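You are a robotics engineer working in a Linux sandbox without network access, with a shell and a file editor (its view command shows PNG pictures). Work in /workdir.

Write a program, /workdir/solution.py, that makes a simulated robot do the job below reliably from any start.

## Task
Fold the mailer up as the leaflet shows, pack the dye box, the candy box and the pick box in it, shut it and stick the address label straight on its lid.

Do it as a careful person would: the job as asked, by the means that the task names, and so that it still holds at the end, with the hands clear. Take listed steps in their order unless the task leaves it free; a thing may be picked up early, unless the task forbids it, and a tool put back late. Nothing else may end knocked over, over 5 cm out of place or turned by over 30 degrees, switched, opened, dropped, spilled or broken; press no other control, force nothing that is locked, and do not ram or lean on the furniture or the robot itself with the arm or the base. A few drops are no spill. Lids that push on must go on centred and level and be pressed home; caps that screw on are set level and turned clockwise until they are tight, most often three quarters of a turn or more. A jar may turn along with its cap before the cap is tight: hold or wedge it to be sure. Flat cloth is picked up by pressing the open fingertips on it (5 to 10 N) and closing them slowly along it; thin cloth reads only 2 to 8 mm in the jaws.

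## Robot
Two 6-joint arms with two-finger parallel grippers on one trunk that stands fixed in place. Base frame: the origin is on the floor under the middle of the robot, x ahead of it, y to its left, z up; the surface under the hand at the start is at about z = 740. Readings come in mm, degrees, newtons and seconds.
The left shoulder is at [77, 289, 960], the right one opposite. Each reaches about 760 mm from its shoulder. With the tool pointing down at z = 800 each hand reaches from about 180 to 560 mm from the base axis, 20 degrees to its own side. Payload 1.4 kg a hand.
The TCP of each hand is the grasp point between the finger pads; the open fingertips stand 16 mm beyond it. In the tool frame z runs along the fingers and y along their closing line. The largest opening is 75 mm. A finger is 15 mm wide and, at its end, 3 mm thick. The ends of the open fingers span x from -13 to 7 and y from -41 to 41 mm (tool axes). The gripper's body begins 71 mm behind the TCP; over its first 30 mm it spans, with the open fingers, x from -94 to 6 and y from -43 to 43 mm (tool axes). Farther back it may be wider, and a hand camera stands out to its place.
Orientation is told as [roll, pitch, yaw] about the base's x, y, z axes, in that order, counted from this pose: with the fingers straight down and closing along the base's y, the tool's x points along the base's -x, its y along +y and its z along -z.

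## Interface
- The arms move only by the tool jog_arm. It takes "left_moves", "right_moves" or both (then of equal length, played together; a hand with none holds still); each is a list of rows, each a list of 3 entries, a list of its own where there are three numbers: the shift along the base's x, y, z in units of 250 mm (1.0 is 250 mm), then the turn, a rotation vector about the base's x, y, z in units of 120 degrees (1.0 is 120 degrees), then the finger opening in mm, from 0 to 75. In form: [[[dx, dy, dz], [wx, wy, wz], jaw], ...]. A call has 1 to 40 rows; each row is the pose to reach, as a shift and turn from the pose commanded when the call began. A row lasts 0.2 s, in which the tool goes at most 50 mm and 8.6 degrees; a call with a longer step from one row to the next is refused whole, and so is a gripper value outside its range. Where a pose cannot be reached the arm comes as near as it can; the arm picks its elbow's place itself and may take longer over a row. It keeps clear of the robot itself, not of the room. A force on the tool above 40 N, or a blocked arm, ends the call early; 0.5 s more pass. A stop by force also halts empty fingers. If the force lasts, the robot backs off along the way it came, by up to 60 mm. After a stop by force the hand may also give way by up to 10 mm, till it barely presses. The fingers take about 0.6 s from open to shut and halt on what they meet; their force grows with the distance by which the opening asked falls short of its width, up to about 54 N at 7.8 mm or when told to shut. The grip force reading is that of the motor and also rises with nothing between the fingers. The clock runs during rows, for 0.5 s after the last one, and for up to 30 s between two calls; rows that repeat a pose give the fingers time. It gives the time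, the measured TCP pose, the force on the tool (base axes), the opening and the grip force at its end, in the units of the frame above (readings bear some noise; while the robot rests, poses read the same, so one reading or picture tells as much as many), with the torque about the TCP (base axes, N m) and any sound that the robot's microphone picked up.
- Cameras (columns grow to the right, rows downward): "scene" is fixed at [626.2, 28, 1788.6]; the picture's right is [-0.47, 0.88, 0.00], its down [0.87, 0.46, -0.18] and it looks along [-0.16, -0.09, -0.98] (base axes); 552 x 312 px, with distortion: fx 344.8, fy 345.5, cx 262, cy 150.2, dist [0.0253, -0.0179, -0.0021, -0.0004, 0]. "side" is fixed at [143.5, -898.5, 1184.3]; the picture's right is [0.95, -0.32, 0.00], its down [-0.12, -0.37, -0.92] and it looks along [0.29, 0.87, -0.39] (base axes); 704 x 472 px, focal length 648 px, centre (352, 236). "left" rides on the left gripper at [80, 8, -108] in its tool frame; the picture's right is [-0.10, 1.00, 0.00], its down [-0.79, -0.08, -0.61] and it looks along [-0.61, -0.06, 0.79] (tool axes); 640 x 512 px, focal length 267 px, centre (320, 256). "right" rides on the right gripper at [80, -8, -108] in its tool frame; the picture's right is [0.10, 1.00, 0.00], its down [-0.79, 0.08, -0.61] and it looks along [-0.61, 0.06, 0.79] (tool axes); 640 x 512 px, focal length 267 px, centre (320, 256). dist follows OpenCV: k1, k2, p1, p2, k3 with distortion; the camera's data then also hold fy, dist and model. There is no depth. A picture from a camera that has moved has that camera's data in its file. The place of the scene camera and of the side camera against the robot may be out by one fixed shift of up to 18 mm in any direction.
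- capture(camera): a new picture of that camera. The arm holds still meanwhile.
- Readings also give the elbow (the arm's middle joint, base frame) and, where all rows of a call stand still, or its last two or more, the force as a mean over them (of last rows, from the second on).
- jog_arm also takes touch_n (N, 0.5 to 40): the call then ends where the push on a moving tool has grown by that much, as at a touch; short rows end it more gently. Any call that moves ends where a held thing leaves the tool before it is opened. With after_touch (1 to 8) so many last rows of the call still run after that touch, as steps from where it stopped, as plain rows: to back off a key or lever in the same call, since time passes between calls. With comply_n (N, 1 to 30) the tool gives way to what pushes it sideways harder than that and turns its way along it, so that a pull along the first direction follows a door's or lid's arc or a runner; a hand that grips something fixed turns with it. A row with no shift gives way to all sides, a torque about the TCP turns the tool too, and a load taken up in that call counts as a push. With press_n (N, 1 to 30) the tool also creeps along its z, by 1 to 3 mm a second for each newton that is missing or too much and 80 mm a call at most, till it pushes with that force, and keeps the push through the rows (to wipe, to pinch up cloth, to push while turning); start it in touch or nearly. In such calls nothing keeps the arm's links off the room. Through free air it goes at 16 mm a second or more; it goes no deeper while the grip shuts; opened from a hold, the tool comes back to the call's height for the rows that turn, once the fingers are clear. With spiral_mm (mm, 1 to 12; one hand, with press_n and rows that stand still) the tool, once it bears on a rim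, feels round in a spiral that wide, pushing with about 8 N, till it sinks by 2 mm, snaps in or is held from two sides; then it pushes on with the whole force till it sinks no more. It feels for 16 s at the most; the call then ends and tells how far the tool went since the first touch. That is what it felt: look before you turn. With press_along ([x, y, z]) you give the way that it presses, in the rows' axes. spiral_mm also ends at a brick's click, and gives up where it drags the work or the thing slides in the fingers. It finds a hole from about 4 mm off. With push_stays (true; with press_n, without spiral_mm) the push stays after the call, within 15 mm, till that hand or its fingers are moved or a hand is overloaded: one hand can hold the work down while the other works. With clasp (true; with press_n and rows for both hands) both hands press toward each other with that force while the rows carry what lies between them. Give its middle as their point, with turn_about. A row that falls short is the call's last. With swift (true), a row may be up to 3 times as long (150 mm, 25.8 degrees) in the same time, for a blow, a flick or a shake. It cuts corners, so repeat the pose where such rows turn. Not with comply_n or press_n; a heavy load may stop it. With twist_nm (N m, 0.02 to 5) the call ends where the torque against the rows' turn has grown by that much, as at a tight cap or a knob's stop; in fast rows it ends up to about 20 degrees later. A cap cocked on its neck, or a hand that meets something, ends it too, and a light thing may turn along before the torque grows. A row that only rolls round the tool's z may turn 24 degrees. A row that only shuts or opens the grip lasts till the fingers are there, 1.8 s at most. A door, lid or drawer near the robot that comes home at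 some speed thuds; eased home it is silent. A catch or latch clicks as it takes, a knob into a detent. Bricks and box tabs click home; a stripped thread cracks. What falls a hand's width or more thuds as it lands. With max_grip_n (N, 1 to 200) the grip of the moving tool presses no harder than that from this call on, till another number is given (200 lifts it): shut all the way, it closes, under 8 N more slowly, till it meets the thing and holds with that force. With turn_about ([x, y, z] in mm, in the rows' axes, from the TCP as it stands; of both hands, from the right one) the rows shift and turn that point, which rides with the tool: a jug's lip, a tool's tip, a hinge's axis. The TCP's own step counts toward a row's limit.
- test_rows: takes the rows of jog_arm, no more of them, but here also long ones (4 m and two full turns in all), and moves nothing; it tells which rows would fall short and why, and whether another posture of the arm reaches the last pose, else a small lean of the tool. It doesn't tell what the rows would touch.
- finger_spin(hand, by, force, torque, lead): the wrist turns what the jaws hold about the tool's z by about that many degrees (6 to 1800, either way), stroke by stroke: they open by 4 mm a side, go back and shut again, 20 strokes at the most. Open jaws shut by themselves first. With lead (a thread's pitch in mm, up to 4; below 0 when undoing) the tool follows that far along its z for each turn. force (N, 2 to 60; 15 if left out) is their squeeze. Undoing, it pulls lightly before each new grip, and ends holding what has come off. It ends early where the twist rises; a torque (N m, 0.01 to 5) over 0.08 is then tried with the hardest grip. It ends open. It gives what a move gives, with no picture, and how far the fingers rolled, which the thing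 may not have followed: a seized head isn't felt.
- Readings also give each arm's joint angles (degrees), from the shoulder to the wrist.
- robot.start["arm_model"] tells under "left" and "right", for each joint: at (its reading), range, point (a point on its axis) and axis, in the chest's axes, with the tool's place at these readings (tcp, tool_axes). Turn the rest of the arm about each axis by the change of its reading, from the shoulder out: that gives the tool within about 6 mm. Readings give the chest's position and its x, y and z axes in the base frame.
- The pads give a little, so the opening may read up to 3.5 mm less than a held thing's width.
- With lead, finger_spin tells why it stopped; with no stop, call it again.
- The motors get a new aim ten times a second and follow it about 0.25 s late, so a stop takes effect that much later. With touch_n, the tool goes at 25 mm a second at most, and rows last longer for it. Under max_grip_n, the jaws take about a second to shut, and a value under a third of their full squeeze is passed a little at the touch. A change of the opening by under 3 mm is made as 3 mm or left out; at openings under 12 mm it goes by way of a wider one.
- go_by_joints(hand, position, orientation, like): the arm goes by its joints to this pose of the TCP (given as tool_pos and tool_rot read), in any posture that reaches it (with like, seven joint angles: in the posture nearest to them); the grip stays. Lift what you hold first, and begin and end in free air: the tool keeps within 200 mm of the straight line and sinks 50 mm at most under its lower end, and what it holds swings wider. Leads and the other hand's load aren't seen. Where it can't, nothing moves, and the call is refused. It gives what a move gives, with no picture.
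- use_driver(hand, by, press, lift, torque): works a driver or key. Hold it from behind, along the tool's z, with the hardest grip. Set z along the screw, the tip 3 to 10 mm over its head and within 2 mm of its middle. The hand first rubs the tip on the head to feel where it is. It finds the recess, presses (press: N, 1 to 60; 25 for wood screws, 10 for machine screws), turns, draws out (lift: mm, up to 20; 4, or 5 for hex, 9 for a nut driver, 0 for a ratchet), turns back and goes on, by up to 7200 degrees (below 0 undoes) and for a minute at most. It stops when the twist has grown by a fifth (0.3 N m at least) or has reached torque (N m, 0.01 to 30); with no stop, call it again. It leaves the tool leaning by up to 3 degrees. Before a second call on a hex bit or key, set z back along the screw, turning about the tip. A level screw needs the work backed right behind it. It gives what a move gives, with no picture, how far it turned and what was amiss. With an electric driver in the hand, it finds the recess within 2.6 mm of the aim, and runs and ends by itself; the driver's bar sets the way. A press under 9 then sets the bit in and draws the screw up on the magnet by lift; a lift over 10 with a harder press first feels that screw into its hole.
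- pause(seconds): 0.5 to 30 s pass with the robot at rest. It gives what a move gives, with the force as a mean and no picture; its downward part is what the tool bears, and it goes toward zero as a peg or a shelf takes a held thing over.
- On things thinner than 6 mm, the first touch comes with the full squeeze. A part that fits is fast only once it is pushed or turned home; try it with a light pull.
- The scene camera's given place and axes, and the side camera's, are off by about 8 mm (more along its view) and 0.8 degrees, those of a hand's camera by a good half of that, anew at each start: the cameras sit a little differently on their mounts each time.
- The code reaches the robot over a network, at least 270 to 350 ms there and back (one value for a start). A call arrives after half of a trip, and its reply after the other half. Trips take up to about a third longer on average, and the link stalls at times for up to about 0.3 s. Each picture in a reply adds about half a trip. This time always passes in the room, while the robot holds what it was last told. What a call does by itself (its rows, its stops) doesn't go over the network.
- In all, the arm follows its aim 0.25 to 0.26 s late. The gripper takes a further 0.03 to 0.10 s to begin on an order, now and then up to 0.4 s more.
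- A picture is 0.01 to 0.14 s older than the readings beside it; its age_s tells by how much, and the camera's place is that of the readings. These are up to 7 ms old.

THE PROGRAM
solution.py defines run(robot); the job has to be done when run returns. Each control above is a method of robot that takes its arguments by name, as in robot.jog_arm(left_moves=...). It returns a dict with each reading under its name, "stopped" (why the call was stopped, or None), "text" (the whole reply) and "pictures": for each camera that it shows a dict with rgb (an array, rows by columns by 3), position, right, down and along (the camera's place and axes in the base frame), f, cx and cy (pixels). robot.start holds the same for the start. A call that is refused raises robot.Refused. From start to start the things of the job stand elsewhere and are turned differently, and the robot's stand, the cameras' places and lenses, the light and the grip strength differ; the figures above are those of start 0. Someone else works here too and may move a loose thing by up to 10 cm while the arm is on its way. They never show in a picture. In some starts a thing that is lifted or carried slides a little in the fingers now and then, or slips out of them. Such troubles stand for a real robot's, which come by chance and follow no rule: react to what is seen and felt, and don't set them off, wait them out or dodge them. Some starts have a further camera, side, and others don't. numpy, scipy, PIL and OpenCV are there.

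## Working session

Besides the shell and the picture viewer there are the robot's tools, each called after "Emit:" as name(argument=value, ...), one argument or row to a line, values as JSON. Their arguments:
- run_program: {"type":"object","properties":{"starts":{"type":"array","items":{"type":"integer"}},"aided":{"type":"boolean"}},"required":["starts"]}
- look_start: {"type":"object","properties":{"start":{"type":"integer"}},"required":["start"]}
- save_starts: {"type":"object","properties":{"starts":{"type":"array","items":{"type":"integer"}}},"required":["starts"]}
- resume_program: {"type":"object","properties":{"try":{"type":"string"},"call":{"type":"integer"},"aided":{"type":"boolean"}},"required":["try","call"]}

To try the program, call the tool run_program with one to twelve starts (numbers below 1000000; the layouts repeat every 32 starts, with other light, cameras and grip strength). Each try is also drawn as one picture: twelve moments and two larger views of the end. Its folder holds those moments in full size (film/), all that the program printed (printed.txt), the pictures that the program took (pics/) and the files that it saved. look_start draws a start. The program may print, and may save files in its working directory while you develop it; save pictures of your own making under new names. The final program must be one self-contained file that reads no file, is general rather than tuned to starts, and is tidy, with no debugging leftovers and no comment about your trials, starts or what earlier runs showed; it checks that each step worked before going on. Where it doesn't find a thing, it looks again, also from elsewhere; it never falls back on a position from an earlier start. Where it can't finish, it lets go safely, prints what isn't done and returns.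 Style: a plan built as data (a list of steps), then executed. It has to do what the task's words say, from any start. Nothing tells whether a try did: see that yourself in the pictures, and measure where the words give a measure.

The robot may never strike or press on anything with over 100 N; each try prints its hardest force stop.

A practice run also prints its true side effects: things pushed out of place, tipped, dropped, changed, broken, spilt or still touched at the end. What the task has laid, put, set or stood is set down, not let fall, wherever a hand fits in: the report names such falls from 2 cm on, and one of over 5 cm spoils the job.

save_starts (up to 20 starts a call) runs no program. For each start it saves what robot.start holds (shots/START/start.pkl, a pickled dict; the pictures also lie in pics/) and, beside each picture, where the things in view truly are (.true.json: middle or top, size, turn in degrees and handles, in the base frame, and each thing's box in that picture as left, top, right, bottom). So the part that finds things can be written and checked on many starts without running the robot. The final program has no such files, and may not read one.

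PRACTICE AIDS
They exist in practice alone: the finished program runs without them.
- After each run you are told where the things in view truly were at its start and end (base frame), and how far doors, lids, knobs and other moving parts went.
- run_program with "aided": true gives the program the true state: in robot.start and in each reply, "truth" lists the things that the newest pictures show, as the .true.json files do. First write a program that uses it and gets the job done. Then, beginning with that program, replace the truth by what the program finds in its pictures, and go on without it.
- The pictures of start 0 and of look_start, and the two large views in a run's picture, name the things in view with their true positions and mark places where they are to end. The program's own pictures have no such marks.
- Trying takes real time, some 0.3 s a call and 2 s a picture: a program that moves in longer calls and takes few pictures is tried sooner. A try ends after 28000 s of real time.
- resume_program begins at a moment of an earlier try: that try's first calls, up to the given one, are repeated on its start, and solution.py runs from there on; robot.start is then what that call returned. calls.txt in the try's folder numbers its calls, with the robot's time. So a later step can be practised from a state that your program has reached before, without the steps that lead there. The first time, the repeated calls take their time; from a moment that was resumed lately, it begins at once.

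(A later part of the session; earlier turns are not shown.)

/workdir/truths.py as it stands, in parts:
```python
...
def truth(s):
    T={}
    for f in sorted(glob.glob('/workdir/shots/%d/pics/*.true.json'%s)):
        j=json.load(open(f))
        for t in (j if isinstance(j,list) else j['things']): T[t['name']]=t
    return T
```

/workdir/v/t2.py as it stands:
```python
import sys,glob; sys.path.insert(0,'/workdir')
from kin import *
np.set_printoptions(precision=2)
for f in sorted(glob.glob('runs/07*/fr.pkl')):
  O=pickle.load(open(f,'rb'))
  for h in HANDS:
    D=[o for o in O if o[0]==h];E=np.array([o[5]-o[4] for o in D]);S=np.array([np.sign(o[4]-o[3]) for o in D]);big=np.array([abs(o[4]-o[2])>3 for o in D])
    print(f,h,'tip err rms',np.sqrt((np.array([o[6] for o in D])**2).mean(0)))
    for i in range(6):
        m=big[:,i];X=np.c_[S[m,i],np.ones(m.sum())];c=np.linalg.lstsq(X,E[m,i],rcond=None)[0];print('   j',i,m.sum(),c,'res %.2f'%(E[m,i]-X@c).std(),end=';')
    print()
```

```bash
cd /workdir; cat src/j_pack.py src/k_shut.py src/l_label.py src/z_plan.py dev.py off.py ops9.py
```

```text
# ---------------------------------------------------------------- the boxes

PACKING_LEANS = (15, 22, 30)


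def box_grip(name, lean, flip=0):
    """The open fingers round a box, in the box's frame."""
    return Spot((0, 0, 5), rz(flip) @ ry(lean) @ rz(90), BOXES[name][1] + 20).raised()


def box_demand(job, hand, name, grip, avoid):
    outline = dense([rectangle(*BOXES[name])], 30)
    return Demand(job, done_by(hand, [grip, grip.shifted(z=70)]), outline, outline * 1.3, avoid)


def others(job, name):
    return [box_outline(other, place) for other, place in job.boxes.items() if other != name]


def facing(hand, place):
    """A frame at a place whose v axis points away from the hand's shoulder."""
    return Frame(place.x, place.y, math.degrees(math.atan2(place.y - 300 * hand.side, place.x - 60)) - 90)


def nearest_hand(job, place):
    return job.rig.left if place.y > 0 else job.rig.right


def look_for_box(job, hand, name):
    """Finds a box anew from close by, or else from farther up."""
    last = job.boxes[name]
    for distance, radius in ((230, 130), (340, 260)):
        frame = Frame(last.x, last.y, np.clip(facing(hand, last).yaw, -130, -50))
        spot = max((looking_at((0, 0, 0), rx(back), distance).opened(75) for back in (-10, 0, 12, 24, 36)),
                   key=lambda spot: min(hand.leeway([spot], frame), 12) + spot.turn[2, 2])
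        view = job.picture(hand, spot, frame)
        view.hide(job.mailer.polygons() if job.angle("back wall") > 45 else [], 2)
        place, score = find_box([view], name, Chart((last.x - radius, last.x + radius), (last.y - radius, last.y + radius), 2.5))
        if score > 1.6:
            job.boxes[name] = place
            if place.distance(last) < 60:
                return
            return look_for_box(job, hand, name)
    raise Trouble(f"the {name} is not to be found")


def move_box(job, hand, name, grip, goal, floor=0, over=28):
    """Picks a box up and sets it down on something so high. Tells whether it came along."""
    width, shut = BOXES[name][1], replace(grip, grip=0)
    with hand.working_in(job.boxes[name]):
        hand.go(grip.shifted(z=100), grip.shifted(z=26), rest=1)
        hand.go(grip, speed=40, rest=1)
        hand.go(shut, rest=6, max_grip_n=18)
        if abs(hand.opening - width + 1) < 5:
            hand.go(shut.shifted(z=over), speed=80)
    held = abs(hand.opening - width + 1) < 5
    with hand.working_in(goal):
        for spot, speed in ((shut.shifted(z=over), 150), (shut.shifted(z=floor + 8), 80), (shut.shifted(z=floor).pressing(2), 20)):
            if held:
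                hand.go(spot, speed=speed, rest=1)
                job.boxes[name] = goal
                held = hand.opening > width - 6
    hand.grip(width + 8, max_grip_n=200)
    hand.nudge((0, 0, max(100 - floor, 40)), speed=100)
    return held


def rake(job, hand, name):
    """Draws a far box toward the shoulder with the fingertips."""
    frame = facing(hand, job.boxes[name])
    behind = frame.to_local(box_outline(name, job.boxes[name]))[:, 1].max() + 16
    pull = np.clip(math.hypot(frame.x - 60, frame.y - 300 * hand.side) - 450, 50, 130) + 16
    spots = [Spot((0, behind, 4), rx(lean), 36).raised() for lean in range(10, 46, 3)]
    spot = next((spot for spot in spots if hand.leeway([spot, spot.shifted(z=40)], frame) > 2), spots[-1])
    with hand.working_in(frame):
        hand.go(spot.shifted(v=-60, z=100), spot.shifted(z=40), rest=1)
        hand.go(spot, speed=40, rest=1)
        hand.go(spot.shifted(v=-pull), speed=40, rest=1)
        hand.go(spot.shifted(v=14 - pull), spot.shifted(v=14 - pull, z=80), speed=80)
    job.boxes[name] = Frame(*frame.to_base((0, 16 - pull, 0))[:2], job.boxes[name].yaw)


def packing_demands(job, hand, name):
    """What each grip asks by which a box can go straight into the mailer."""
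    near = job.table.clear_of(others(job, name))
    return {(lean, flip): box_demand(job, hand, name, box_grip(name, lean, flip), near) for lean in PACKING_LEANS for flip in (0, 180)}


def best_parking(job, hand, name, area):
    """A grip on a box and a place for it outside an area, from where it can be packed; None if it is too far to take."""
    here, near, outside = job.boxes[name], job.table.clear_of(others(job, name)), job.table.clear_of(area)
    grips = [box_grip(name, lean, flip) for lean in range(-40, 41, 10) for flip in (0, 180)]
    takes = sorted(((demand.cost(here) + 20 * (1 - grip.turn[2, 2]), grip, demand) for grip in grips
                    for demand in [box_demand(job, hand, name, grip, near)] if demand.margins(here)[0] > 2), key=lambda take: take[0])
    if not takes:
        return None
    packing, outline, options = packing_demands(job, hand, name), dense([rectangle(*BOXES[name])], 30), []
    for x, y in corners(np.arange(job.table.front + 35, 700, 15), hand.side * np.arange(60, 520, 15)):
        crossing = job.table.room(np.linspace((here.x, here.y), (x, y), 12)).min()
        for place in [Frame(x, y, yaw) for yaw in range(0, 180, 30) if crossing > 25 and outside(vec((x, y))) > 15]:
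            points = place.to_base(outline)
            spare = min(outside(points).min() + 10, near(points).min() - 8, job.table.room(points).min(), job.table.inset(points).min())
            if spare > 5:
                cost = min(demand.cost(place) for (lean, _), demand in packing.items() if lean != PACKING_LEANS[1])
                options.append((cost + max(0, 30 - spare) ** 2 / 8 + max(0, 60 - crossing) ** 2 / 20 + place.distance(here) / 40, place))
    if not options:
        raise Trouble(f"there is no room for the {name}")
    options = sorted(options, key=lambda option: option[0])[:80]
    return min(((cost + taking + demand.cost(turned), grip, turned) for cost, place in options for taking, grip, demand in takes[:8]
                for turned in (place, Frame(place.x, place.y, place.yaw + 180))), key=lambda choice: choice[0])[1:]


def park_box(job, name, area):
    """Sees to it that a box lies outside an area and ready to be packed. Returns the hand that reaches it."""
    hand, outside, parked = nearest_hand(job, job.boxes[name]), job.table.clear_of(area), False
    rest(hand.other)
    for _ in range(8):
        look_for_box(job, hand, name)
        place = job.boxes[name]
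        ready = max(demand.margins(place).min() for demand in packing_demands(job, hand, name).values()) > 1.5
        if parked or ready and outside(dense([box_outline(name, place)])).min() > 0:
            return hand
        choice = best_parking(job, hand, name, area)
        if choice:
            parked = move_box(job, hand, name, *choice)
        else:
            rake(job, hand, name)
    raise Trouble(f"the {name} cannot be set aside")


def work_area(job, spots):
    """Polygons that cover the blank's way to its place for the work at these spots, and the low hands in all the later work."""
    free, rig = job.table.clear_of([]), job.rig
    standing = job.mailer.changed(**{"front wall": 90, "back wall": 90})
    stages = [(spots, None), (front_wall_work(rig.right), None), (ear_work(job), None), (roll_work(rig.right), standing),
              (roll_work(rig.left), standing.changed(**{"right outer wall": 90}))]
    area, place = [], job.mailer
    for work, mailer in stages:
        demand = mailer_demand(job, work, mailer, free)
        place = best_station(job, demand, place)
        way = [job.mailer] + route(job, place) if work is spots else [place]
        area += [polygon for each in way for polygon in (mailer or job.mailer).changed((each.x, each.y, each.yaw)).polygons()]
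        area += [place.to_base(rectangle(24, 24) + point) for point in demand.low]
    return area


def park_boxes(job, area):
    def distance(name):
        place = job.boxes[name]
        return math.hypot(place.x - 60, abs(place.y) - 300)

    for name in sorted(job.boxes, key=distance):
        park_box(job, name, area)
    for hand in job.rig.hands:
        rest(hand)


def pack_box(job, name):
    """Sets a box down in the middle of the mailer, on those already there."""
    for _ in range(4):
        hand = nearest_hand(job, job.boxes[name])
        rest(hand.other)
        job.look(hand, BEFORE)
        rest(hand)
        hand = park_box(job, name, [job.mailer.to_base(rectangle(300, 170))])
        demands = packing_demands(job, hand, name)
        lean, flip = min(demands, key=lambda grip: demands[grip].cost(job.boxes[name]) + grip[0] / 10)
        goal = Frame(*job.mailer.to_base((0, -2, 0))[:2], job.mailer.yaw - flip)
        packed = move_box(job, hand, name, box_grip(name, lean, flip), goal, 2 * HALF + BOX_HEIGHT * len(job.packed), 90)
        rest(hand)
        if packed:
            job.packed.append(name)
            del job.boxes[name]
            return
    raise Trouble(f"the {name} does not get into the mailer")


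def packing_work(job):
    grip = box_grip("dye box", PACKING_LEANS[0])
    return [(hand, grip.shifted(z=height)) for hand in job.rig.hands for height in (20, 90)]


# ---------------------------------------------------------------- shutting the lid

LID_HINGE = vec(0, 59, 71.6)
LID_LENGTH = 114.4


def wing_push(angle, lid=59.0, radius=40):
    """One finger behind the standing lid, the other against the back of a wing."""
    across = np.interp(angle, (0, 90, 150), (3.4, 2, HALF))
    u, v = vec(92.5, lid) + radius * polar(-angle) + across * polar(90 - angle)
    jaw = max(0, lid + HALF + np.interp(angle, (100, 135), (12, 0)) - v)
    return Spot((u, v, 138), ry(68) @ rz(90), jaw, (-np.interp(angle, (0, 90, 160), (0, 5, 3)), 0, 0), -1)


def flap_hold(flap, lid, jaw=0):
    """The fingers on both faces of the tuck flap. Both angles count from upright, toward the robot."""
    return Spot(LID_HINGE + (45, 0, 0) + rx(lid) @ (0, 0, LID_LENGTH) + rx(flap) @ (0, 0, 36), rx(flap) @ ry(45) @ rz(90), jaw)


def flap_push(angle, lid, above=0):
    """One finger behind the lid, the other on top of the folded flap."""
    point = rx(angle) @ (0, HALF, 44)
    jaw = HALF + np.interp(angle, (60, 110), (8, 0)) - point[1]
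    tip = LID_HINGE + (25, 0, 0) + rx(lid) @ (point + (0, 0, LID_LENGTH + above + 2.5))
    return Spot(tip, rx(lid) @ ry(25) @ rz(90), jaw, (0, 0, -np.interp(angle, (50, 100, 150), (0, 9, 7))), -1)


def tucking(lid, flap, back, radius, force=0, spare=0, above=0):
    """One finger on the lid so far from the flap's crease, the other on the flap, which they keep folded."""
    along = polar(lid + 90)
    crease = LID_HINGE[1:] + LID_LENGTH * along
    on_flap = crease + radius * polar(lid + flap + 90) + HALF * polar(lid + flap)
    span = crease - back * along + (HALF + spare) * polar(lid) - on_flap
    turn = rx(math.degrees(math.atan2(span[1], span[0]))) @ ry(12 + 13 * max(0, 1 - lid / 40)) @ rz(90)
    return Spot((10, on_flap[0], on_flap[1] + above), turn, np.hypot(*span), (0, 0, -force), -1)


def on_lid(lid, v, force, back):
    return Spot((10, v, 74 + (59 - v) * math.tan(math.radians(90 - lid))), rx(back) @ ry(12) @ rz(90), 72, (0, 0, -force), 1)


def closing_work(job):
    left, right = job.rig.hands
    each = [ON_FRONT, wing_push(-22), wing_push(158)]
    shutting = [flap_hold(0, 0), flap_hold(78, -20), flap_push(60, 0), tucking(0, 113, 20, 44), tucking(67, 112, 43, 36)]
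    return packing_work(job) + done_by(left, each) + done_by(right, each + shutting) + labelling_work(job)


def lid_lean(job):
    return job.angle("lid") + job.angle("back wall") - 90


@contextmanager
def held_by_front(job, hand):
    """The hand holds the mailer by its front wall meanwhile."""
    rest(hand.other)
    job.look(hand, BEFORE)
    take_wall(hand, ON_FRONT, 85)
    try:
        yield
    finally:
        release_wall(hand)


def fold_wing(job, hand):
    crease = f"{hand.name} lid wing"
    with held_by_front(job, hand.other):
        for _ in range(4):
            job.look(hand, BESIDE, {"lid": (-15, 25), crease: (-15, 110)})
            angle = job.angle(crease)
            if angle > 84:
                rest(hand)
                return
            lid = 59 - 66.4 * math.tan(math.radians(lid_lean(job)))
            start = wing_push(angle - 12, lid, 90)
            hand.go(start.shifted(z=60), start)
            hand.go(wing_push(angle - 22, lid), speed=80, rest=1)
            hand.go(*[wing_push(turned, lid) for turned in np.linspace(angle - 10, 90, 8)], speed=40, rest=1)
            hand.go(*[wing_push(turned, lid) for turned in np.linspace(100, 160, 7)], speed=30, rest=8)
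            hand.go(*[wing_push(turned, lid) for turned in np.linspace(160, 70, 7)], wing_push(60, lid, 70), speed=50, rest=1)
            hand.nudge((0, 0, 60), speed=120)
            job.mailer.angles[crease] = 88
        raise Trouble(f"the {crease} does not stay folded")


def fold_flap(job):
    hand = job.rig.right
    with held_by_front(job, hand.other):
        for _ in range(5):
            job.look(hand, BESIDE, {"lid": (-15, 25), "tuck flap": (-15, 110)})
            lid, flap = lid_lean(job), job.angle("tuck flap")
            if flap > 78:
                rest(hand)
                return
            if flap < 45:
                around = flap_hold(lid + flap, lid, 44)
                hand.go(around.backed(70))
                hand.go(around, speed=80, rest=1)
                hand.pinch(flap_hold(lid + flap, lid))
                hand.go(*[flap_hold(*angles) for angles in np.linspace((lid + flap, lid), (78, lid - 20), 8)], rest=8)
                hand.go(*[flap_hold(*angles) for angles in np.linspace((78, lid - 20), (52, 0), 4)])
                hand.grip(30)
                hand.go(flap_hold(52, 0, 30).backed(70))
                job.mailer.angles["tuck flap"] = 58
            else:
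                hand.go(flap_push(flap, lid, 70), flap_push(flap, lid, 25))
                hand.go(*[flap_push(turned, lid) for turned in np.linspace(flap, 150, 10)], speed=30, rest=6)
                hand.go(*[flap_push(turned, lid) for turned in np.linspace(150, 70, 7)], flap_push(70, lid, 40), speed=60)
                job.mailer.angles["tuck flap"] = 84
        raise Trouble("the tuck flap does not stay folded")


def shut_lid(job):
    """Brings the lid down with its flap held folded, so that the flap goes in behind the front wall."""
    hand = job.rig.right
    rest(hand.other)
    job.look(hand, BESIDE, {"lid": (-15, 60), "tuck flap": (60, 110)})
    first = lid_lean(job)
    hand.go(tucking(first, 90, 0, 44, spare=10, above=60), tucking(first, 90, 0, 44, spare=10, above=15))
    hand.go(tucking(first, 100, 10, 44, 3, 8), tucking(first, 108, 17, 44, 5, 4), tucking(first, 113, 20, 44, 5), speed=30, rest=2)
    hand.go(*[tucking(lid, 113, 20 + 0.35 * lid, 44 - 0.1 * lid, 5) for lid in np.linspace(first, 55, 7)], speed=40, rest=1)
    hand.go(*[tucking(lid, 112, 20 + 0.35 * lid, 44 - 0.12 * lid, 5) for lid in (61, 67)], speed=30, rest=1)
    hand.go(on_lid(68, -5, 5, 15), speed=30, rest=1)
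    hand.go(on_lid(80, -10, 5, 5), on_lid(90, -12, 14, 0), speed=30, rest=3)
    hand.nudge((0, 0, 60), speed=120)
    job.mailer.angles.update({"lid": 90, "tuck flap": 90})
    job.look(hand, BESIDE, {"lid": (20, 95)})
    if job.angle("lid") < 85:
        raise Trouble("the lid does not stay shut")


# ---------------------------------------------------------------- the label

def labelling_work(job):
    return []


def stick_label(job):
    pass


# ---------------------------------------------------------------- the plan

PLAN = [
    ("look round", survey, ()),
    ("lay the blank out", lay_out, ()),
    ("fold the right back ear", fold_back_ear, ("right",)),
    ("crease the right inner wall", crease_inner_wall, ("right",)),
    ("fold the left back ear", fold_back_ear, ("left",)),
    ("crease the left inner wall", crease_inner_wall, ("left",)),
    ("fold the front wall", fold_front_wall, ()),
    ("fold the right front ear", fold_front_ear, ("right",)),
    ("fold the left front ear", fold_front_ear, ("left",)),
    ("raise the back wall", raise_back_wall, ()),
    ("roll the right wall", fold_right_wall, ()),
    ("roll the left wall", fold_left_wall, ()),
    ("pack the pick box", pack_box, ("pick box",)),
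    ("pack the candy box", pack_box, ("candy box",)),
    ("pack the dye box", pack_box, ("dye box",)),
    ("fold the right wing", fold_wing, ("right",)),
    ("fold the left wing", fold_wing, ("left",)),
    ("fold the tuck flap", fold_flap, ()),
    ("shut the lid", shut_lid, ()),
    ("stick the label on", stick_label, ()),
]


def perform(job, action, arguments):
    action(job, *[getattr(job.rig, argument, argument) for argument in arguments])


def run(robot):
    job = Job(robot)
    for _, action, arguments in PLAN:
        perform(job, action, arguments)
"""development wrapper: logging and truth (not part of the final program)"""
import sys,pickle,time,traceback
sys.path.insert(0,'/workdir')
import numpy as np
import job
from job import *
np.set_printoptions(precision=1,suppress=True,linewidth=200)
T={};FRESH=set();PICS=[];MOVES=[];N=[0]
_call=Rig.call
def note(r):
    for t in r.get('truth',[]) or []: T[t['name']]=t;FRESH.add(t['name'])
def call(self,control,**a):
    r=_call(self,control,**a);note(r);N[0]+=1
    read={k:v for k,v in self.last.items() if k not in('pictures','truth','text')}
    if control=='capture': PICS.append(dict(cam=a['camera'],pic=dict(r['pictures'][a['camera']]),read=read,n=N[0],truth=r.get('truth')))
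    else: MOVES.append(dict(n=N[0],control=control,kw={k:v for k,v in a.items() if not k.endswith('moves')},read=read,aim={h.name:h.aim for h in self.hands}))
    return r
Rig.call=call
def save(**k): pickle.dump(dict(pics=PICS,moves=MOVES,**k),open('log.pkl','wb'))
"""offline helpers (development only)"""
import sys,pickle,glob,time
sys.path.insert(0,'/workdir')
import numpy as np,cv2,job,truths
from job import *
from montage import montage
np.set_printoptions(precision=1,suppress=True,linewidth=200)
class Fake:
    class Refused(Exception): pass
    def __init__(s,read): s.start=read
    def capture(s,camera): return {**s.p['read'],'pictures':{camera:s.p['pic']}}
def load(run): return pickle.load(open(glob.glob('/workdir/runs/%s/log.pkl'%run)[0],'rb'))
def rig_of(L=None,m=None):
    read=L['pics'][0]['read'] if L else pickle.load(open('/workdir/shots/28/start.pkl','rb'))
    rig=Rig(Fake(read),m or Mailer())
    if L and 'cal' in L:
        for h in rig.hands: h.calibration=Calibration(h.side,L['cal'][h.name])
    return rig
def view_of(rig,p):
    rig.robot.p=p;return rig.shoot(getattr(rig,p['cam'],None))
def true_blank(s):
    t=truths.truth(s%32)['mailer'];return Mailer(*t['centre'][:2],t['yaw'])
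def drawn(view,polys,col=(0,255,255),im=None,s=1):
    if im is None:
        im=view.rgb[...,::-1].copy();im[view.open==0]//=2;im=cv2.resize(im,None,fx=s,fy=s,interpolation=cv2.INTER_CUBIC)
    for p in polys:
        o=view.outline(p)
        if len(o): cv2.polylines(im,[(((o+.5)*s-.5)*8).astype(np.int32)],True,col,1,cv2.LINE_AA,3)
    return im
def survey108(s):
    L=load('108_start%d'%s);L['cal'],b=pickle.load(open('/workdir/v/cal108.pkl','rb'))[s];b=Mailer(*b);rig=rig_of(L,b)
    return rig,b,[view_of(rig,p) for p in L['pics'] if p['cam']!='scene']
from ops8 import *
def lrep(d,tag,h='right'):
    d.cap('side');t=d.T['address label'];print(tag,d.tip(h).round(),'P',d.push(h).round(),t['centre'],t['yaw'],t['tilt'],t['foot_top_z'],d.last[h+'_opening'],d.T.get('mailer lid',{}).get('centre'))
def label_take(d,h='right',lean=55,u=34,r=15):
    t=d.T['address label'];d.c,d.Q=A(*t['centre']),Rz(t['yaw']);go=lambda W,**k:d.go(**{h:W},**k)
    def W(j,back=0,up=0,roll=0):
        p=A(15.8,0,75)+Ry(-roll)@(A(u-15.8,-15.8,0)+Rx(lean)@A(0,0,r))
        return wp(d,h,p+A(0,-back,up),Ry(-roll)@Rx(lean)@Rz(90)@BASE_R,j)
    go([W(44,40,70),W(44,35,0)],hold=1);go(W(44),v=50,hold=2);lrep(d,'around')
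    go(W(0),hold=6,max_grip_n=200);lrep(d,'pinched')
    go([W(0,roll=10),W(0,0,4,20)],v=10,w=10,hold=2);lrep(d,'rolled')
    go([W(0,0,25,20),W(0,20,70,0)],v=30,hold=2);lrep(d,'free')
def label_put(d,c,yaw,h='right',lean=65,u=34,r=15):
    d.c,d.Q=A(*c),Rz(yaw);go=lambda W,**k:d.go(**{h:W},**k)
    def W(j,up=0,back=0,N=0): return wp(d,h,A(u,-15.8-back,73.5+up)+Rx(lean)@A(0,0,r),Rx(lean)@Rz(90)@BASE_R,j,(0,0,-N))
    go([W(0,90),W(0,45)],hold=3);lrep(d,'over');d.cap('scene')
    go(W(0,20),v=20,hold=2);lrep(d,'20');go(W(0,8),v=20,hold=2);lrep(d,'8');go(W(0,0,0,5),v=20,hold=4);lrep(d,'0')
    go(W(10,2),hold=4);lrep(d,'open');go(W(10,8,25),v=20,hold=2);lrep(d,'back');go(W(10,60,40));lrep(d,'away')
def label_press(d,h='right'):
    go=lambda W,**k:d.go(**{h:W},**k);W=lambda u,v,z,N=0:wp(d,h,(u,v,73+z),Rx(10)@BASE_R,0,(0,0,-N))
    go(W(0,0,50))
    for u,v in((0,0),(0,32),(-32,32),(-32,0),(-32,-32),(0,-32),(32,-32),(32,0),(32,32)):
        go([W(u,v,14),W(u,v,4),W(u,v,0,9),W(u,v,0,9)],v=40,hold=3);lrep(d,'press');go(W(u,v,14))
    go(W(32,0,100));lrep(d,'done');d.cap('scene')
def label_put(d,c,yaw,h='right',lean=68,u=34,r=15):
    d.c,d.Q=A(*c),Rz(yaw);go=lambda W,**k:d.go(**{h:W},**k)
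    def W(j,up=0,back=0,N=0): return wp(d,h,A(u,-15.8-7-back,72+up)+Rx(lean)@A(0,0,r),Rx(lean)@Rz(90)@BASE_R,j,(0,0,-N))
    L=lambda z,N=0:wp(d,'left',(34,12,72+z),Ry(25)@BASE_R,0,(0,0,-N))
    go([W(0,90),W(0,55)],hold=3);d.go(left=L(120));lrep(d,'over');d.cap('scene');d.cap('left')
    go(W(0,8),v=20,hold=2);lrep(d,'8');go(W(0,1,0,2),v=20,hold=4);lrep(d,'0')
    d.go(left=L(15),hold=1);d.go(left=L(0,10),v=30,hold=3);lrep(d,'held','left');d.cap('left')
    go(W(10,3),hold=4);lrep(d,'open')
    for b in(5,10,15,25): go(W(10,3+b*.4,b),v=20,hold=2);lrep(d,'back')
    go(W(10,60,40));lrep(d,'away');d.go(left=[L(20),L(100)]);away(d,'left')
def label_press(d,h='right'):
    go=lambda W,**k:d.go(**{h:W},**k);W=lambda u,v,z,N=0:wp(d,h,(u,v,73+z),Rx(10)@BASE_R,0,(0,0,-N))
    go(W(0,0,50))
    for u,v in((0,0),(0,32),(-32,32),(-32,0),(-32,-32),(0,-32),(32,-32),(32,0),(32,32)):
        go([W(u,v,14),W(u,v,4),W(u,v,0,9),W(u,v,0,9)],v=40,hold=3);go(W(u,v,14))
    go(W(32,0,100));lrep(d,'done');d.cap('right');away(d,h);d.cap('scene')
```

View /workdir/start0/pics/000_side.png

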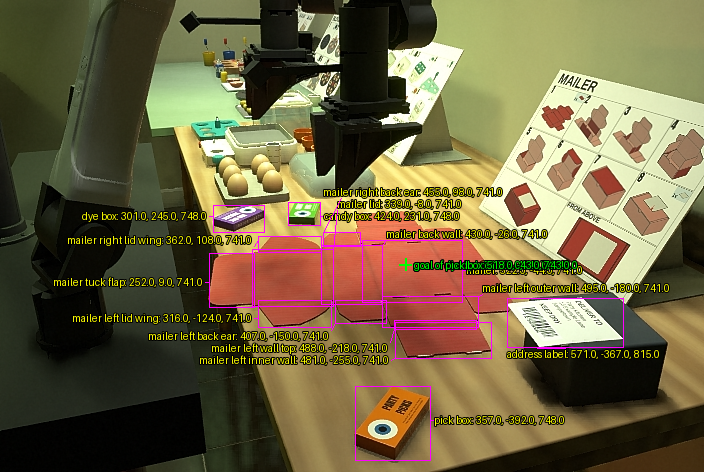

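```bash
cd /workdir; cat truths.py montage.py t2.py; ls runs | tail -20; python3 -c "
import truths
for s in range(32):
    t=truths.truth(s)
    print(s,' '.join('%s %d,%d,%d'%(k.split()[0][:4],*t[k]['centre'][:2],t[k]['yaw']) for k in ('mailer','address label','dye box','candy box','pick box') if k in t))
"
```

```text
import json,glob
def truth(s):
    T={}
    for f in sorted(glob.glob('/workdir/shots/%d/pics/*.true.json'%s)):
        j=json.load(open(f))
        for t in (j if isinstance(j,list) else j['things']): T[t['name']]=t
    return T
import sys,cv2,numpy as np
def montage(files,cols,out,scale=1.0,labels=None):
    ims=[cv2.imread(f) if isinstance(f,str) else f for f in files]
    ims=[cv2.resize(i,None,fx=scale,fy=scale,interpolation=cv2.INTER_AREA if scale<1 else cv2.INTER_CUBIC) for i in ims]
    h=max(i.shape[0] for i in ims);w=max(i.shape[1] for i in ims)
    rows=(len(ims)+cols-1)//cols
    M=np.zeros((rows*h,cols*w,3),np.uint8)
    for k,i in enumerate(ims):
        r,c=divmod(k,cols);M[r*h:r*h+i.shape[0],c*w:c*w+i.shape[1]]=i
        l=labels[k] if labels else (files[k][-28:] if isinstance(files[k],str) else str(k))
        cv2.putText(M,l,(c*w+4,r*h+14),0,0.45,(0,255,255),1)
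    cv2.imwrite(out,M)
if __name__=='__main__':
    montage(sys.argv[4:],int(sys.argv[2]),sys.argv[1],float(sys.argv[3]))
from off import *
S=pickle.load(open('v/scenes.pkl','rb'))
def mkjob(s):
    j=Job(Fake(pickle.load(open('/workdir/shots/28/start.pkl','rb'))));b,j.boxes,j.label,j.table=S[s];j.mailer.put(b);return j
UP={'front wall':88,'back wall':88,'left back ear':90,'right back ear':90,'left front ear':90,'right front ear':90}
if __name__=='__main__':
  for s in (2,19,27,29):
    j=mkjob(s);free=j.table.clear_of([]);near=j.mailer;print('--',s,j.table.front);R,L=j.rig.right,j.rig.left
    for name,spots,ang in (('side',side_work(j),{}),('flatR',side_work(j)+front_stroke_work(R),{}),('flatL',side_work(j)+front_stroke_work(L),{}),('frontR',front_stroke_work(R)+front_wall_work(R),{}),('frontL',front_stroke_work(L)+front_wall_work(L),{}),('ears',ear_work(j),{}),('rollR',roll_work(R),UP),('rollL',roll_work(L),{**UP,'right outer wall':90,'right wall top':90,'right inner wall':90})):
        t=time.time();d=mailer_demand(j,spots,j.mailer.changed(**ang),free);near=best_station(j,d,near)
        print(name,vec(near.x,near.y,near.yaw).round().astype(int),np.minimum(d.margins(near),9).round().astype(int),end=' | ' if name in('side','flatR','frontR','ears','rollR') else '\n')
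098_start28
099_start28
100_start28
101_start28
102_start28
103_start28
104_start28
105_start28
106_start28
107_start15
107_start19
107_start28
108_start0
108_start1
108_start14
108_start15
108_start19
108_start2
108_start27
108_start29
0 mail 522,-44,79 addr 571,-367,-100 dye 301,245,-142 cand 424,231,67 pick 357,-392,43
1 mail 521,-17,122 addr 439,-350,-115 dye 288,94,103 cand 382,253,-131 pick 309,-342,108
2 mail 328,-88,-100 addr 457,-404,-84 dye 214,207,-166 cand 497,121,-159 pick 346,-429,7
3 mail 424,-26,-99 addr 547,-272,-117 dye 614,205,-121 cand 496,313,-177 pick 371,-345,-115
4 mail 340,-74,-57 addr 516,-380,-90 dye 239,252,-1 cand 354,263,7 pick 340,-382,66
5 mail 392,-123,-113 addr 598,-422,-88 dye 354,125,36 cand 649,111,-82 pick 461,-430,54
6 mail 320,-88,-102 addr 575,-322,-87 dye 570,247,-51 cand 506,139,84 pick 473,-372,-20
7 mail 313,-97,-90 addr 569,-409,-86 dye 461,221,178 cand 470,99,-95 pick 462,-398,-116
8 mail 321,-42,-112 addr 535,-357,-112 dye 275,214,9 cand 523,136,75 pick 423,-359,168
9 mail 363,-172,-86 addr 625,-429,-97 dye 545,92,-158 cand 645,35,-104 pick 450,-480,39
10 mail 358,-62,-99 addr 598,-321,-117 dye 394,256,-81 cand 494,225,2 pick 413,-400,53
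11 mail 370,-152,-73 addr 571,-407,-78 dye 285,148,-68 cand 459,101,-118 pick 292,-436,4
12 mail 309,-67,-104 addr 518,-306,-90 dye 260,243,75 cand 500,174,101 pick 354,-398,-79
13 mail 318,-29,-107 addr 583,-328,-71 dye 301,263,-6 cand 534,268,-99 pick 375,-296,-152
14 mail 476,-186,14 addr 537,-398,-88 dye 282,76,-79 cand 692,82,125 pick 341,-442,95
15 mail 478,-156,-108 addr 698,-420,-94 dye 541,154,-116 cand 685,100,16 pick 513,-445,111
16 mail 433,-197,-97 addr 681,-429,-86 dye 414,159,-140 cand 656,110,-68 pick 399,-512,164
17 mail 417,-70,-64 addr 631,-251,-73 dye 339,260,-129 cand 452,275,-16 pick 337,-327,-145
18 mail 354,-52,-74 addr 573,-320,-86 dye 370,246,-12 cand 491,242,-127 pick 468,-352,160
19 mail 275,-99,-71 addr 420,-352,-98 dye 326,264,16 cand 488,242,-106 pick 222,-395,-68
20 mail 370,-91,-109 addr 651,-428,-86 dye 326,147,-26 cand 590,70,-169 pick 384,-417,-176
21 mail 451,-50,-105 addr 652,-317,-74 dye 407,215,-179 cand 524,254,-17 pick 507,-326,22
22 mail 423,-106,-106 addr 698,-410,-89 dye 630,135,164 cand 529,224,15 pick 443,-392,-120
23 mail 373,-153,-113 addr 632,-425,-118 dye 385,154,4 cand 627,125,-72 pick 483,-460,-81
24 mail 379,-37,-121 addr 485,-357,-103 dye 259,203,169 cand 372,237,-92 pick 290,-337,-31
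25 mail 381,-57,-88 addr 562,-318,-86 dye 292,290,80 cand 541,200,72 pick 265,-307,70
26 mail 371,-60,-111 addr 616,-345,-111 dye 516,242,-37 cand 326,183,8 pick 283,-394,111
27 mail 320,-134,-99 addr 449,-407,-101 dye 214,136,129 cand 519,64,-149 pick 203,-453,71
28 mail 398,-48,-91 addr 557,-285,-121 dye 297,176,-103 cand 419,259,-114 pick 312,-389,175
29 mail 331,-44,-89 addr 457,-257,-96 dye 292,270,-143 cand 452,290,154 pick 266,-345,47
30 mail 432,31,-89 addr 575,-278,-76 dye 293,299,-114 cand 564,330,77 pick 403,-301,-86
31 mail 339,-15,-75 addr 481,-283,-83 dye 251,311,-152 cand 364,309,137 pick 271,-282,162
```

```bash
cd /workdir; grep -n -A8 "^def wp" ops*.py | head -40; grep -n "BASE_R *=" *.py; for r in 104 105 106; do echo == $r; cat runs/${r}_start28/printed.txt | cut -c1-200 | head -40; done; ls runs/106_start28; df -h /workdir | tail -1; free -g | head -2
```

```text
ops4.py:30:def wp(d,h,tip,R,jaw,F=(0,0,0),f=0,jc=None):
ops4.py-31-    """tip of finger f at tip with local orientation R (right-hand frame, mirrored for the left)"""
ops4.py-32-    tip=A(*tip);p=tip-R@A(0,-f*jaw/2,TIP);F=A(*F)
ops4.py-33-    if h=='left': p,tip,F,R=MIR@p,MIR@tip,MIR@F,MIR@R@np.diag([1,-1.,1])
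ops4.py-34-    c=A(*d.c[:2],740);return (*to_cmd_f(h,c+d.Q@p,d.Q@R,d.off[h],d.Q@F,c+d.Q@tip),jaw if jc is None else jc)
ops4.py-35-def Rx(a): return rv([a,0,0])
ops4.py-36-def Ry(a): return rv([0,a,0])
ops4.py-37-def back_wall(d,h,top=50,a=30,b=16,keep=88):
ops4.py-38-    t0=now(d,'back wall');e=now(d,h+' back ear');l0=max(0,t0-36);t1=min(keep,t0+top-l0)
rig.py:5:BASE_R=np.array([[0,-1,0],[-1,0,0],[0,0,-1.]]).T
== 104
around [ 37. -31.  83.] P [-1.  7. -3.] [557.0, -285.0, 815.0] -121.0 0 [814.0, 816.0] 43.8 [386.0, -15.0, 809.0]
pinched [ 36. -28.  86.] P [-1.  4. -3.] [565.0, -288.0, 824.0] -120.0 0 [815.0, 833.0] 0.0 [386.0, -15.0, 809.0]
rolled [ 30. -30.  92.] P [ 1.  3. -0.] [567.0, -287.0, 829.0] -120.0 0 [815.0, 843.0] 0.0 [386.0, -15.0, 809.0]
free [ 36. -48. 153.] P [-2.  1.  0.] [534.0, -272.0, 863.0] -114.0 50 [823.0, 902.0] 0.0 [386.0, -15.0, 809.0]
over [ 33. -31. 123.] P [-0.  3.  1.] [388.0, -17.0, 839.0] -92.0 32 [812.0, 865.0] 0.0 [386.0, -15.0, 809.0]
20 [ 34. -30.  99.] P [1. 0. 1.] [394.0, -18.0, 826.0] -94.0 13 [813.0, 840.0] 0.0 [386.0, -15.0, 809.0]
8 [ 34. -30.  87.] P [-0.  2.  0.] [394.0, -18.0, 820.0] -94.0 3 [812.0, 828.0] 0.0 [386.0, -15.0, 810.0]
0 [ 33. -30.  81.] P [ 1.  2. -6.] [395.0, -19.0, 816.0] -95.0 2 [809.0, 824.0] 0.0 [387.0, -15.0, 809.0]
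open [ 32. -31.  80.] P [-1.  4.  0.] [394.0, -19.0, 813.0] -95.0 2 [809.0, 817.0] 9.9 [387.0, -14.0, 809.0]
back [ 32. -54.  84.] P [ 1. -5.  3.] [374.0, -22.0, 815.0] -100.0 2 [809.0, 821.0] 9.9 [367.0, -17.0, 809.0]
away [ 28. -68. 134.] P [  7. -14.   4.] [349.0, -24.0, 846.0] -113.0 18 [817.0, 874.0] 10.1 [337.0, -17.0, 835.0]
press [ 5. -2. 69.] P [-1.  0. -4.] [414.0, -38.0, 778.0] 180.0 34 [740.0, 817.0] 0.0 [607.0, -37.0, 803.0]
press [ 4. 29. 67.] P [-1.  1. -2.] [449.0, -17.0, 777.0] 171.0 164 [740.0, 815.0] 0.0 [607.0, -37.0, 803.0]
press [-27.  30.  69.] P [-1.  0. -4.] [450.0, -9.0, 778.0] 179.0 48 [740.0, 816.0] 0.0 [607.0, -37.0, 803.0]
press [-27.  -3.  67.] P [-1.  1. -3.] [422.0, 13.0, 784.0] -165.0 121 [740.0, 828.0] 0.0 [607.0, -37.0, 803.0]
press [-29. -35.  69.] P [-0.  1. -4.] [390.0, 19.0, 778.0] 171.0 132 [740.0, 815.0] 0.0 [607.0, -37.0, 803.0]
press [  2. -35.  70.] P [-0.  0. -4.] [386.0, -11.0, 778.0] 170.0 130 [740.0, 816.0] 0.0 [607.0, -37.0, 803.0]
press [ 36. -35.  69.] P [-0.  0. -2.] [383.0, -51.0, 778.0] 155.0 108 [740.0, 816.0] 0.0 [607.0, -37.0, 803.0]
press [36. -3. 69.] P [-0. -0. -3.] [411.0, -69.0, 778.0] 178.0 26 [740.0, 817.0] 0.0 [607.0, -37.0, 803.0]
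press [36. 28. 68.] P [-1.  0. -3.] [444.0, -50.0, 778.0] 170.0 156 [740.0, 816.0] 0.0 [607.0, -37.0, 803.0]
done [ 30.   4. 170.] P [ 2. -3.  5.] [415.0, -55.0, 870.0] 174.0 88 [819.0, 922.0] 0.0 [607.0, -37.0, 803.0]
== 105
around [ 37. -31.  83.] P [-1.  7. -3.] [557.0, -285.0, 815.0] -121.0 0 [814.0, 816.0] 43.8 [386.0, -15.0, 809.0]
pinched [ 36. -28.  86.] P [-1.  4. -3.] [565.0, -288.0, 824.0] -120.0 0 [815.0, 833.0] 0.0 [386.0, -15.0, 809.0]
rolled [ 30. -29.  93.] P [0. 3. 0.] [567.0, -287.0, 829.0] -120.0 0 [815.0, 843.0] 0.0 [386.0, -15.0, 809.0]
free [ 35. -48. 153.] P [-1. -1.  1.] [534.0, -271.0, 863.0] -114.0 50 [824.0, 902.0] 0.0 [386.0, -15.0, 809.0]
over [ 32. -38. 131.] P [1. 1. 0.] [378.0, -16.0, 845.0] -89.0 38 [812.0, 877.0] 0.0 [386.0, -15.0, 809.0]
8 [ 34. -38.  84.] P [1. 1. 0.] [388.0, -18.0, 819.0] -94.0 2 [812.0, 826.0] 0.0 [386.0, -15.0, 810.0]
0 [ 34. -36.  80.] P [ 1.  0. -3.] [389.0, -18.0, 815.0] -95.0 2 [809.0, 822.0] 0.0 [387.0, -15.0, 809.0]
held [40. 10. 69.] P [-2.  1. -9.] [389.0, -18.0, 815.0] -95.0 2 [809.0, 822.0] 0.0 [387.0, -15.0, 809.0]
open [ 33. -36.  80.] P [ 1. -2.  0.] [388.0, -19.0, 812.0] -95.0 2 [809.0, 816.0] 9.9 [387.0, -15.0, 809.0]
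back [ 33. -41.  81.] P [ 3. -6.  0.] [388.0, -19.0, 812.0] -95.0 2 [809.0, 816.0] 9.9 [387.0, -15.0, 809.0]
back [ 33. -46.  82.] P [ 2. -7.  1.] [388.0, -19.0, 812.0] -95.0 2 [809.0, 815.0] 9.9 [387.0, -15.0, 809.0]
back [ 32. -52.  84.] P [ 2. -4.  1.] [388.0, -19.0, 811.0] -95.0 2 [809.0, 814.0] 9.9 [387.0, -15.0, 809.0]
back [ 34. -61.  87.] P [ 3. -8.  2.] [388.0, -19.0, 811.0] -95.0 2 [809.0, 814.0] 9.9 [387.0, -16.0, 809.0]
away [ 31. -77. 134.] P [ 5. -8.  1.] [388.0, -19.0, 811.0] -95.0 2 [809.0, 814.0] 9.9 [387.0, -16.0, 809.0]
done [ 30.   3. 170.] P [ 3. -3.  6.] [388.0, -19.0, 811.0] -95.0 2 [809.0, 813.0] 0.0 [387.0, -16.0, 809.0]
== 106
  >  t=433 M[399.0, -23.0] -96.0 t0 FW=57 RIW=17
calls.txt
film
film.png
pics
printed.txt
solution.py
/dev/vda        252G  3.4G   78G   5% /
               total        used        free      shared  buff/cache   available
Mem:               3           0           3           0           0           3
```

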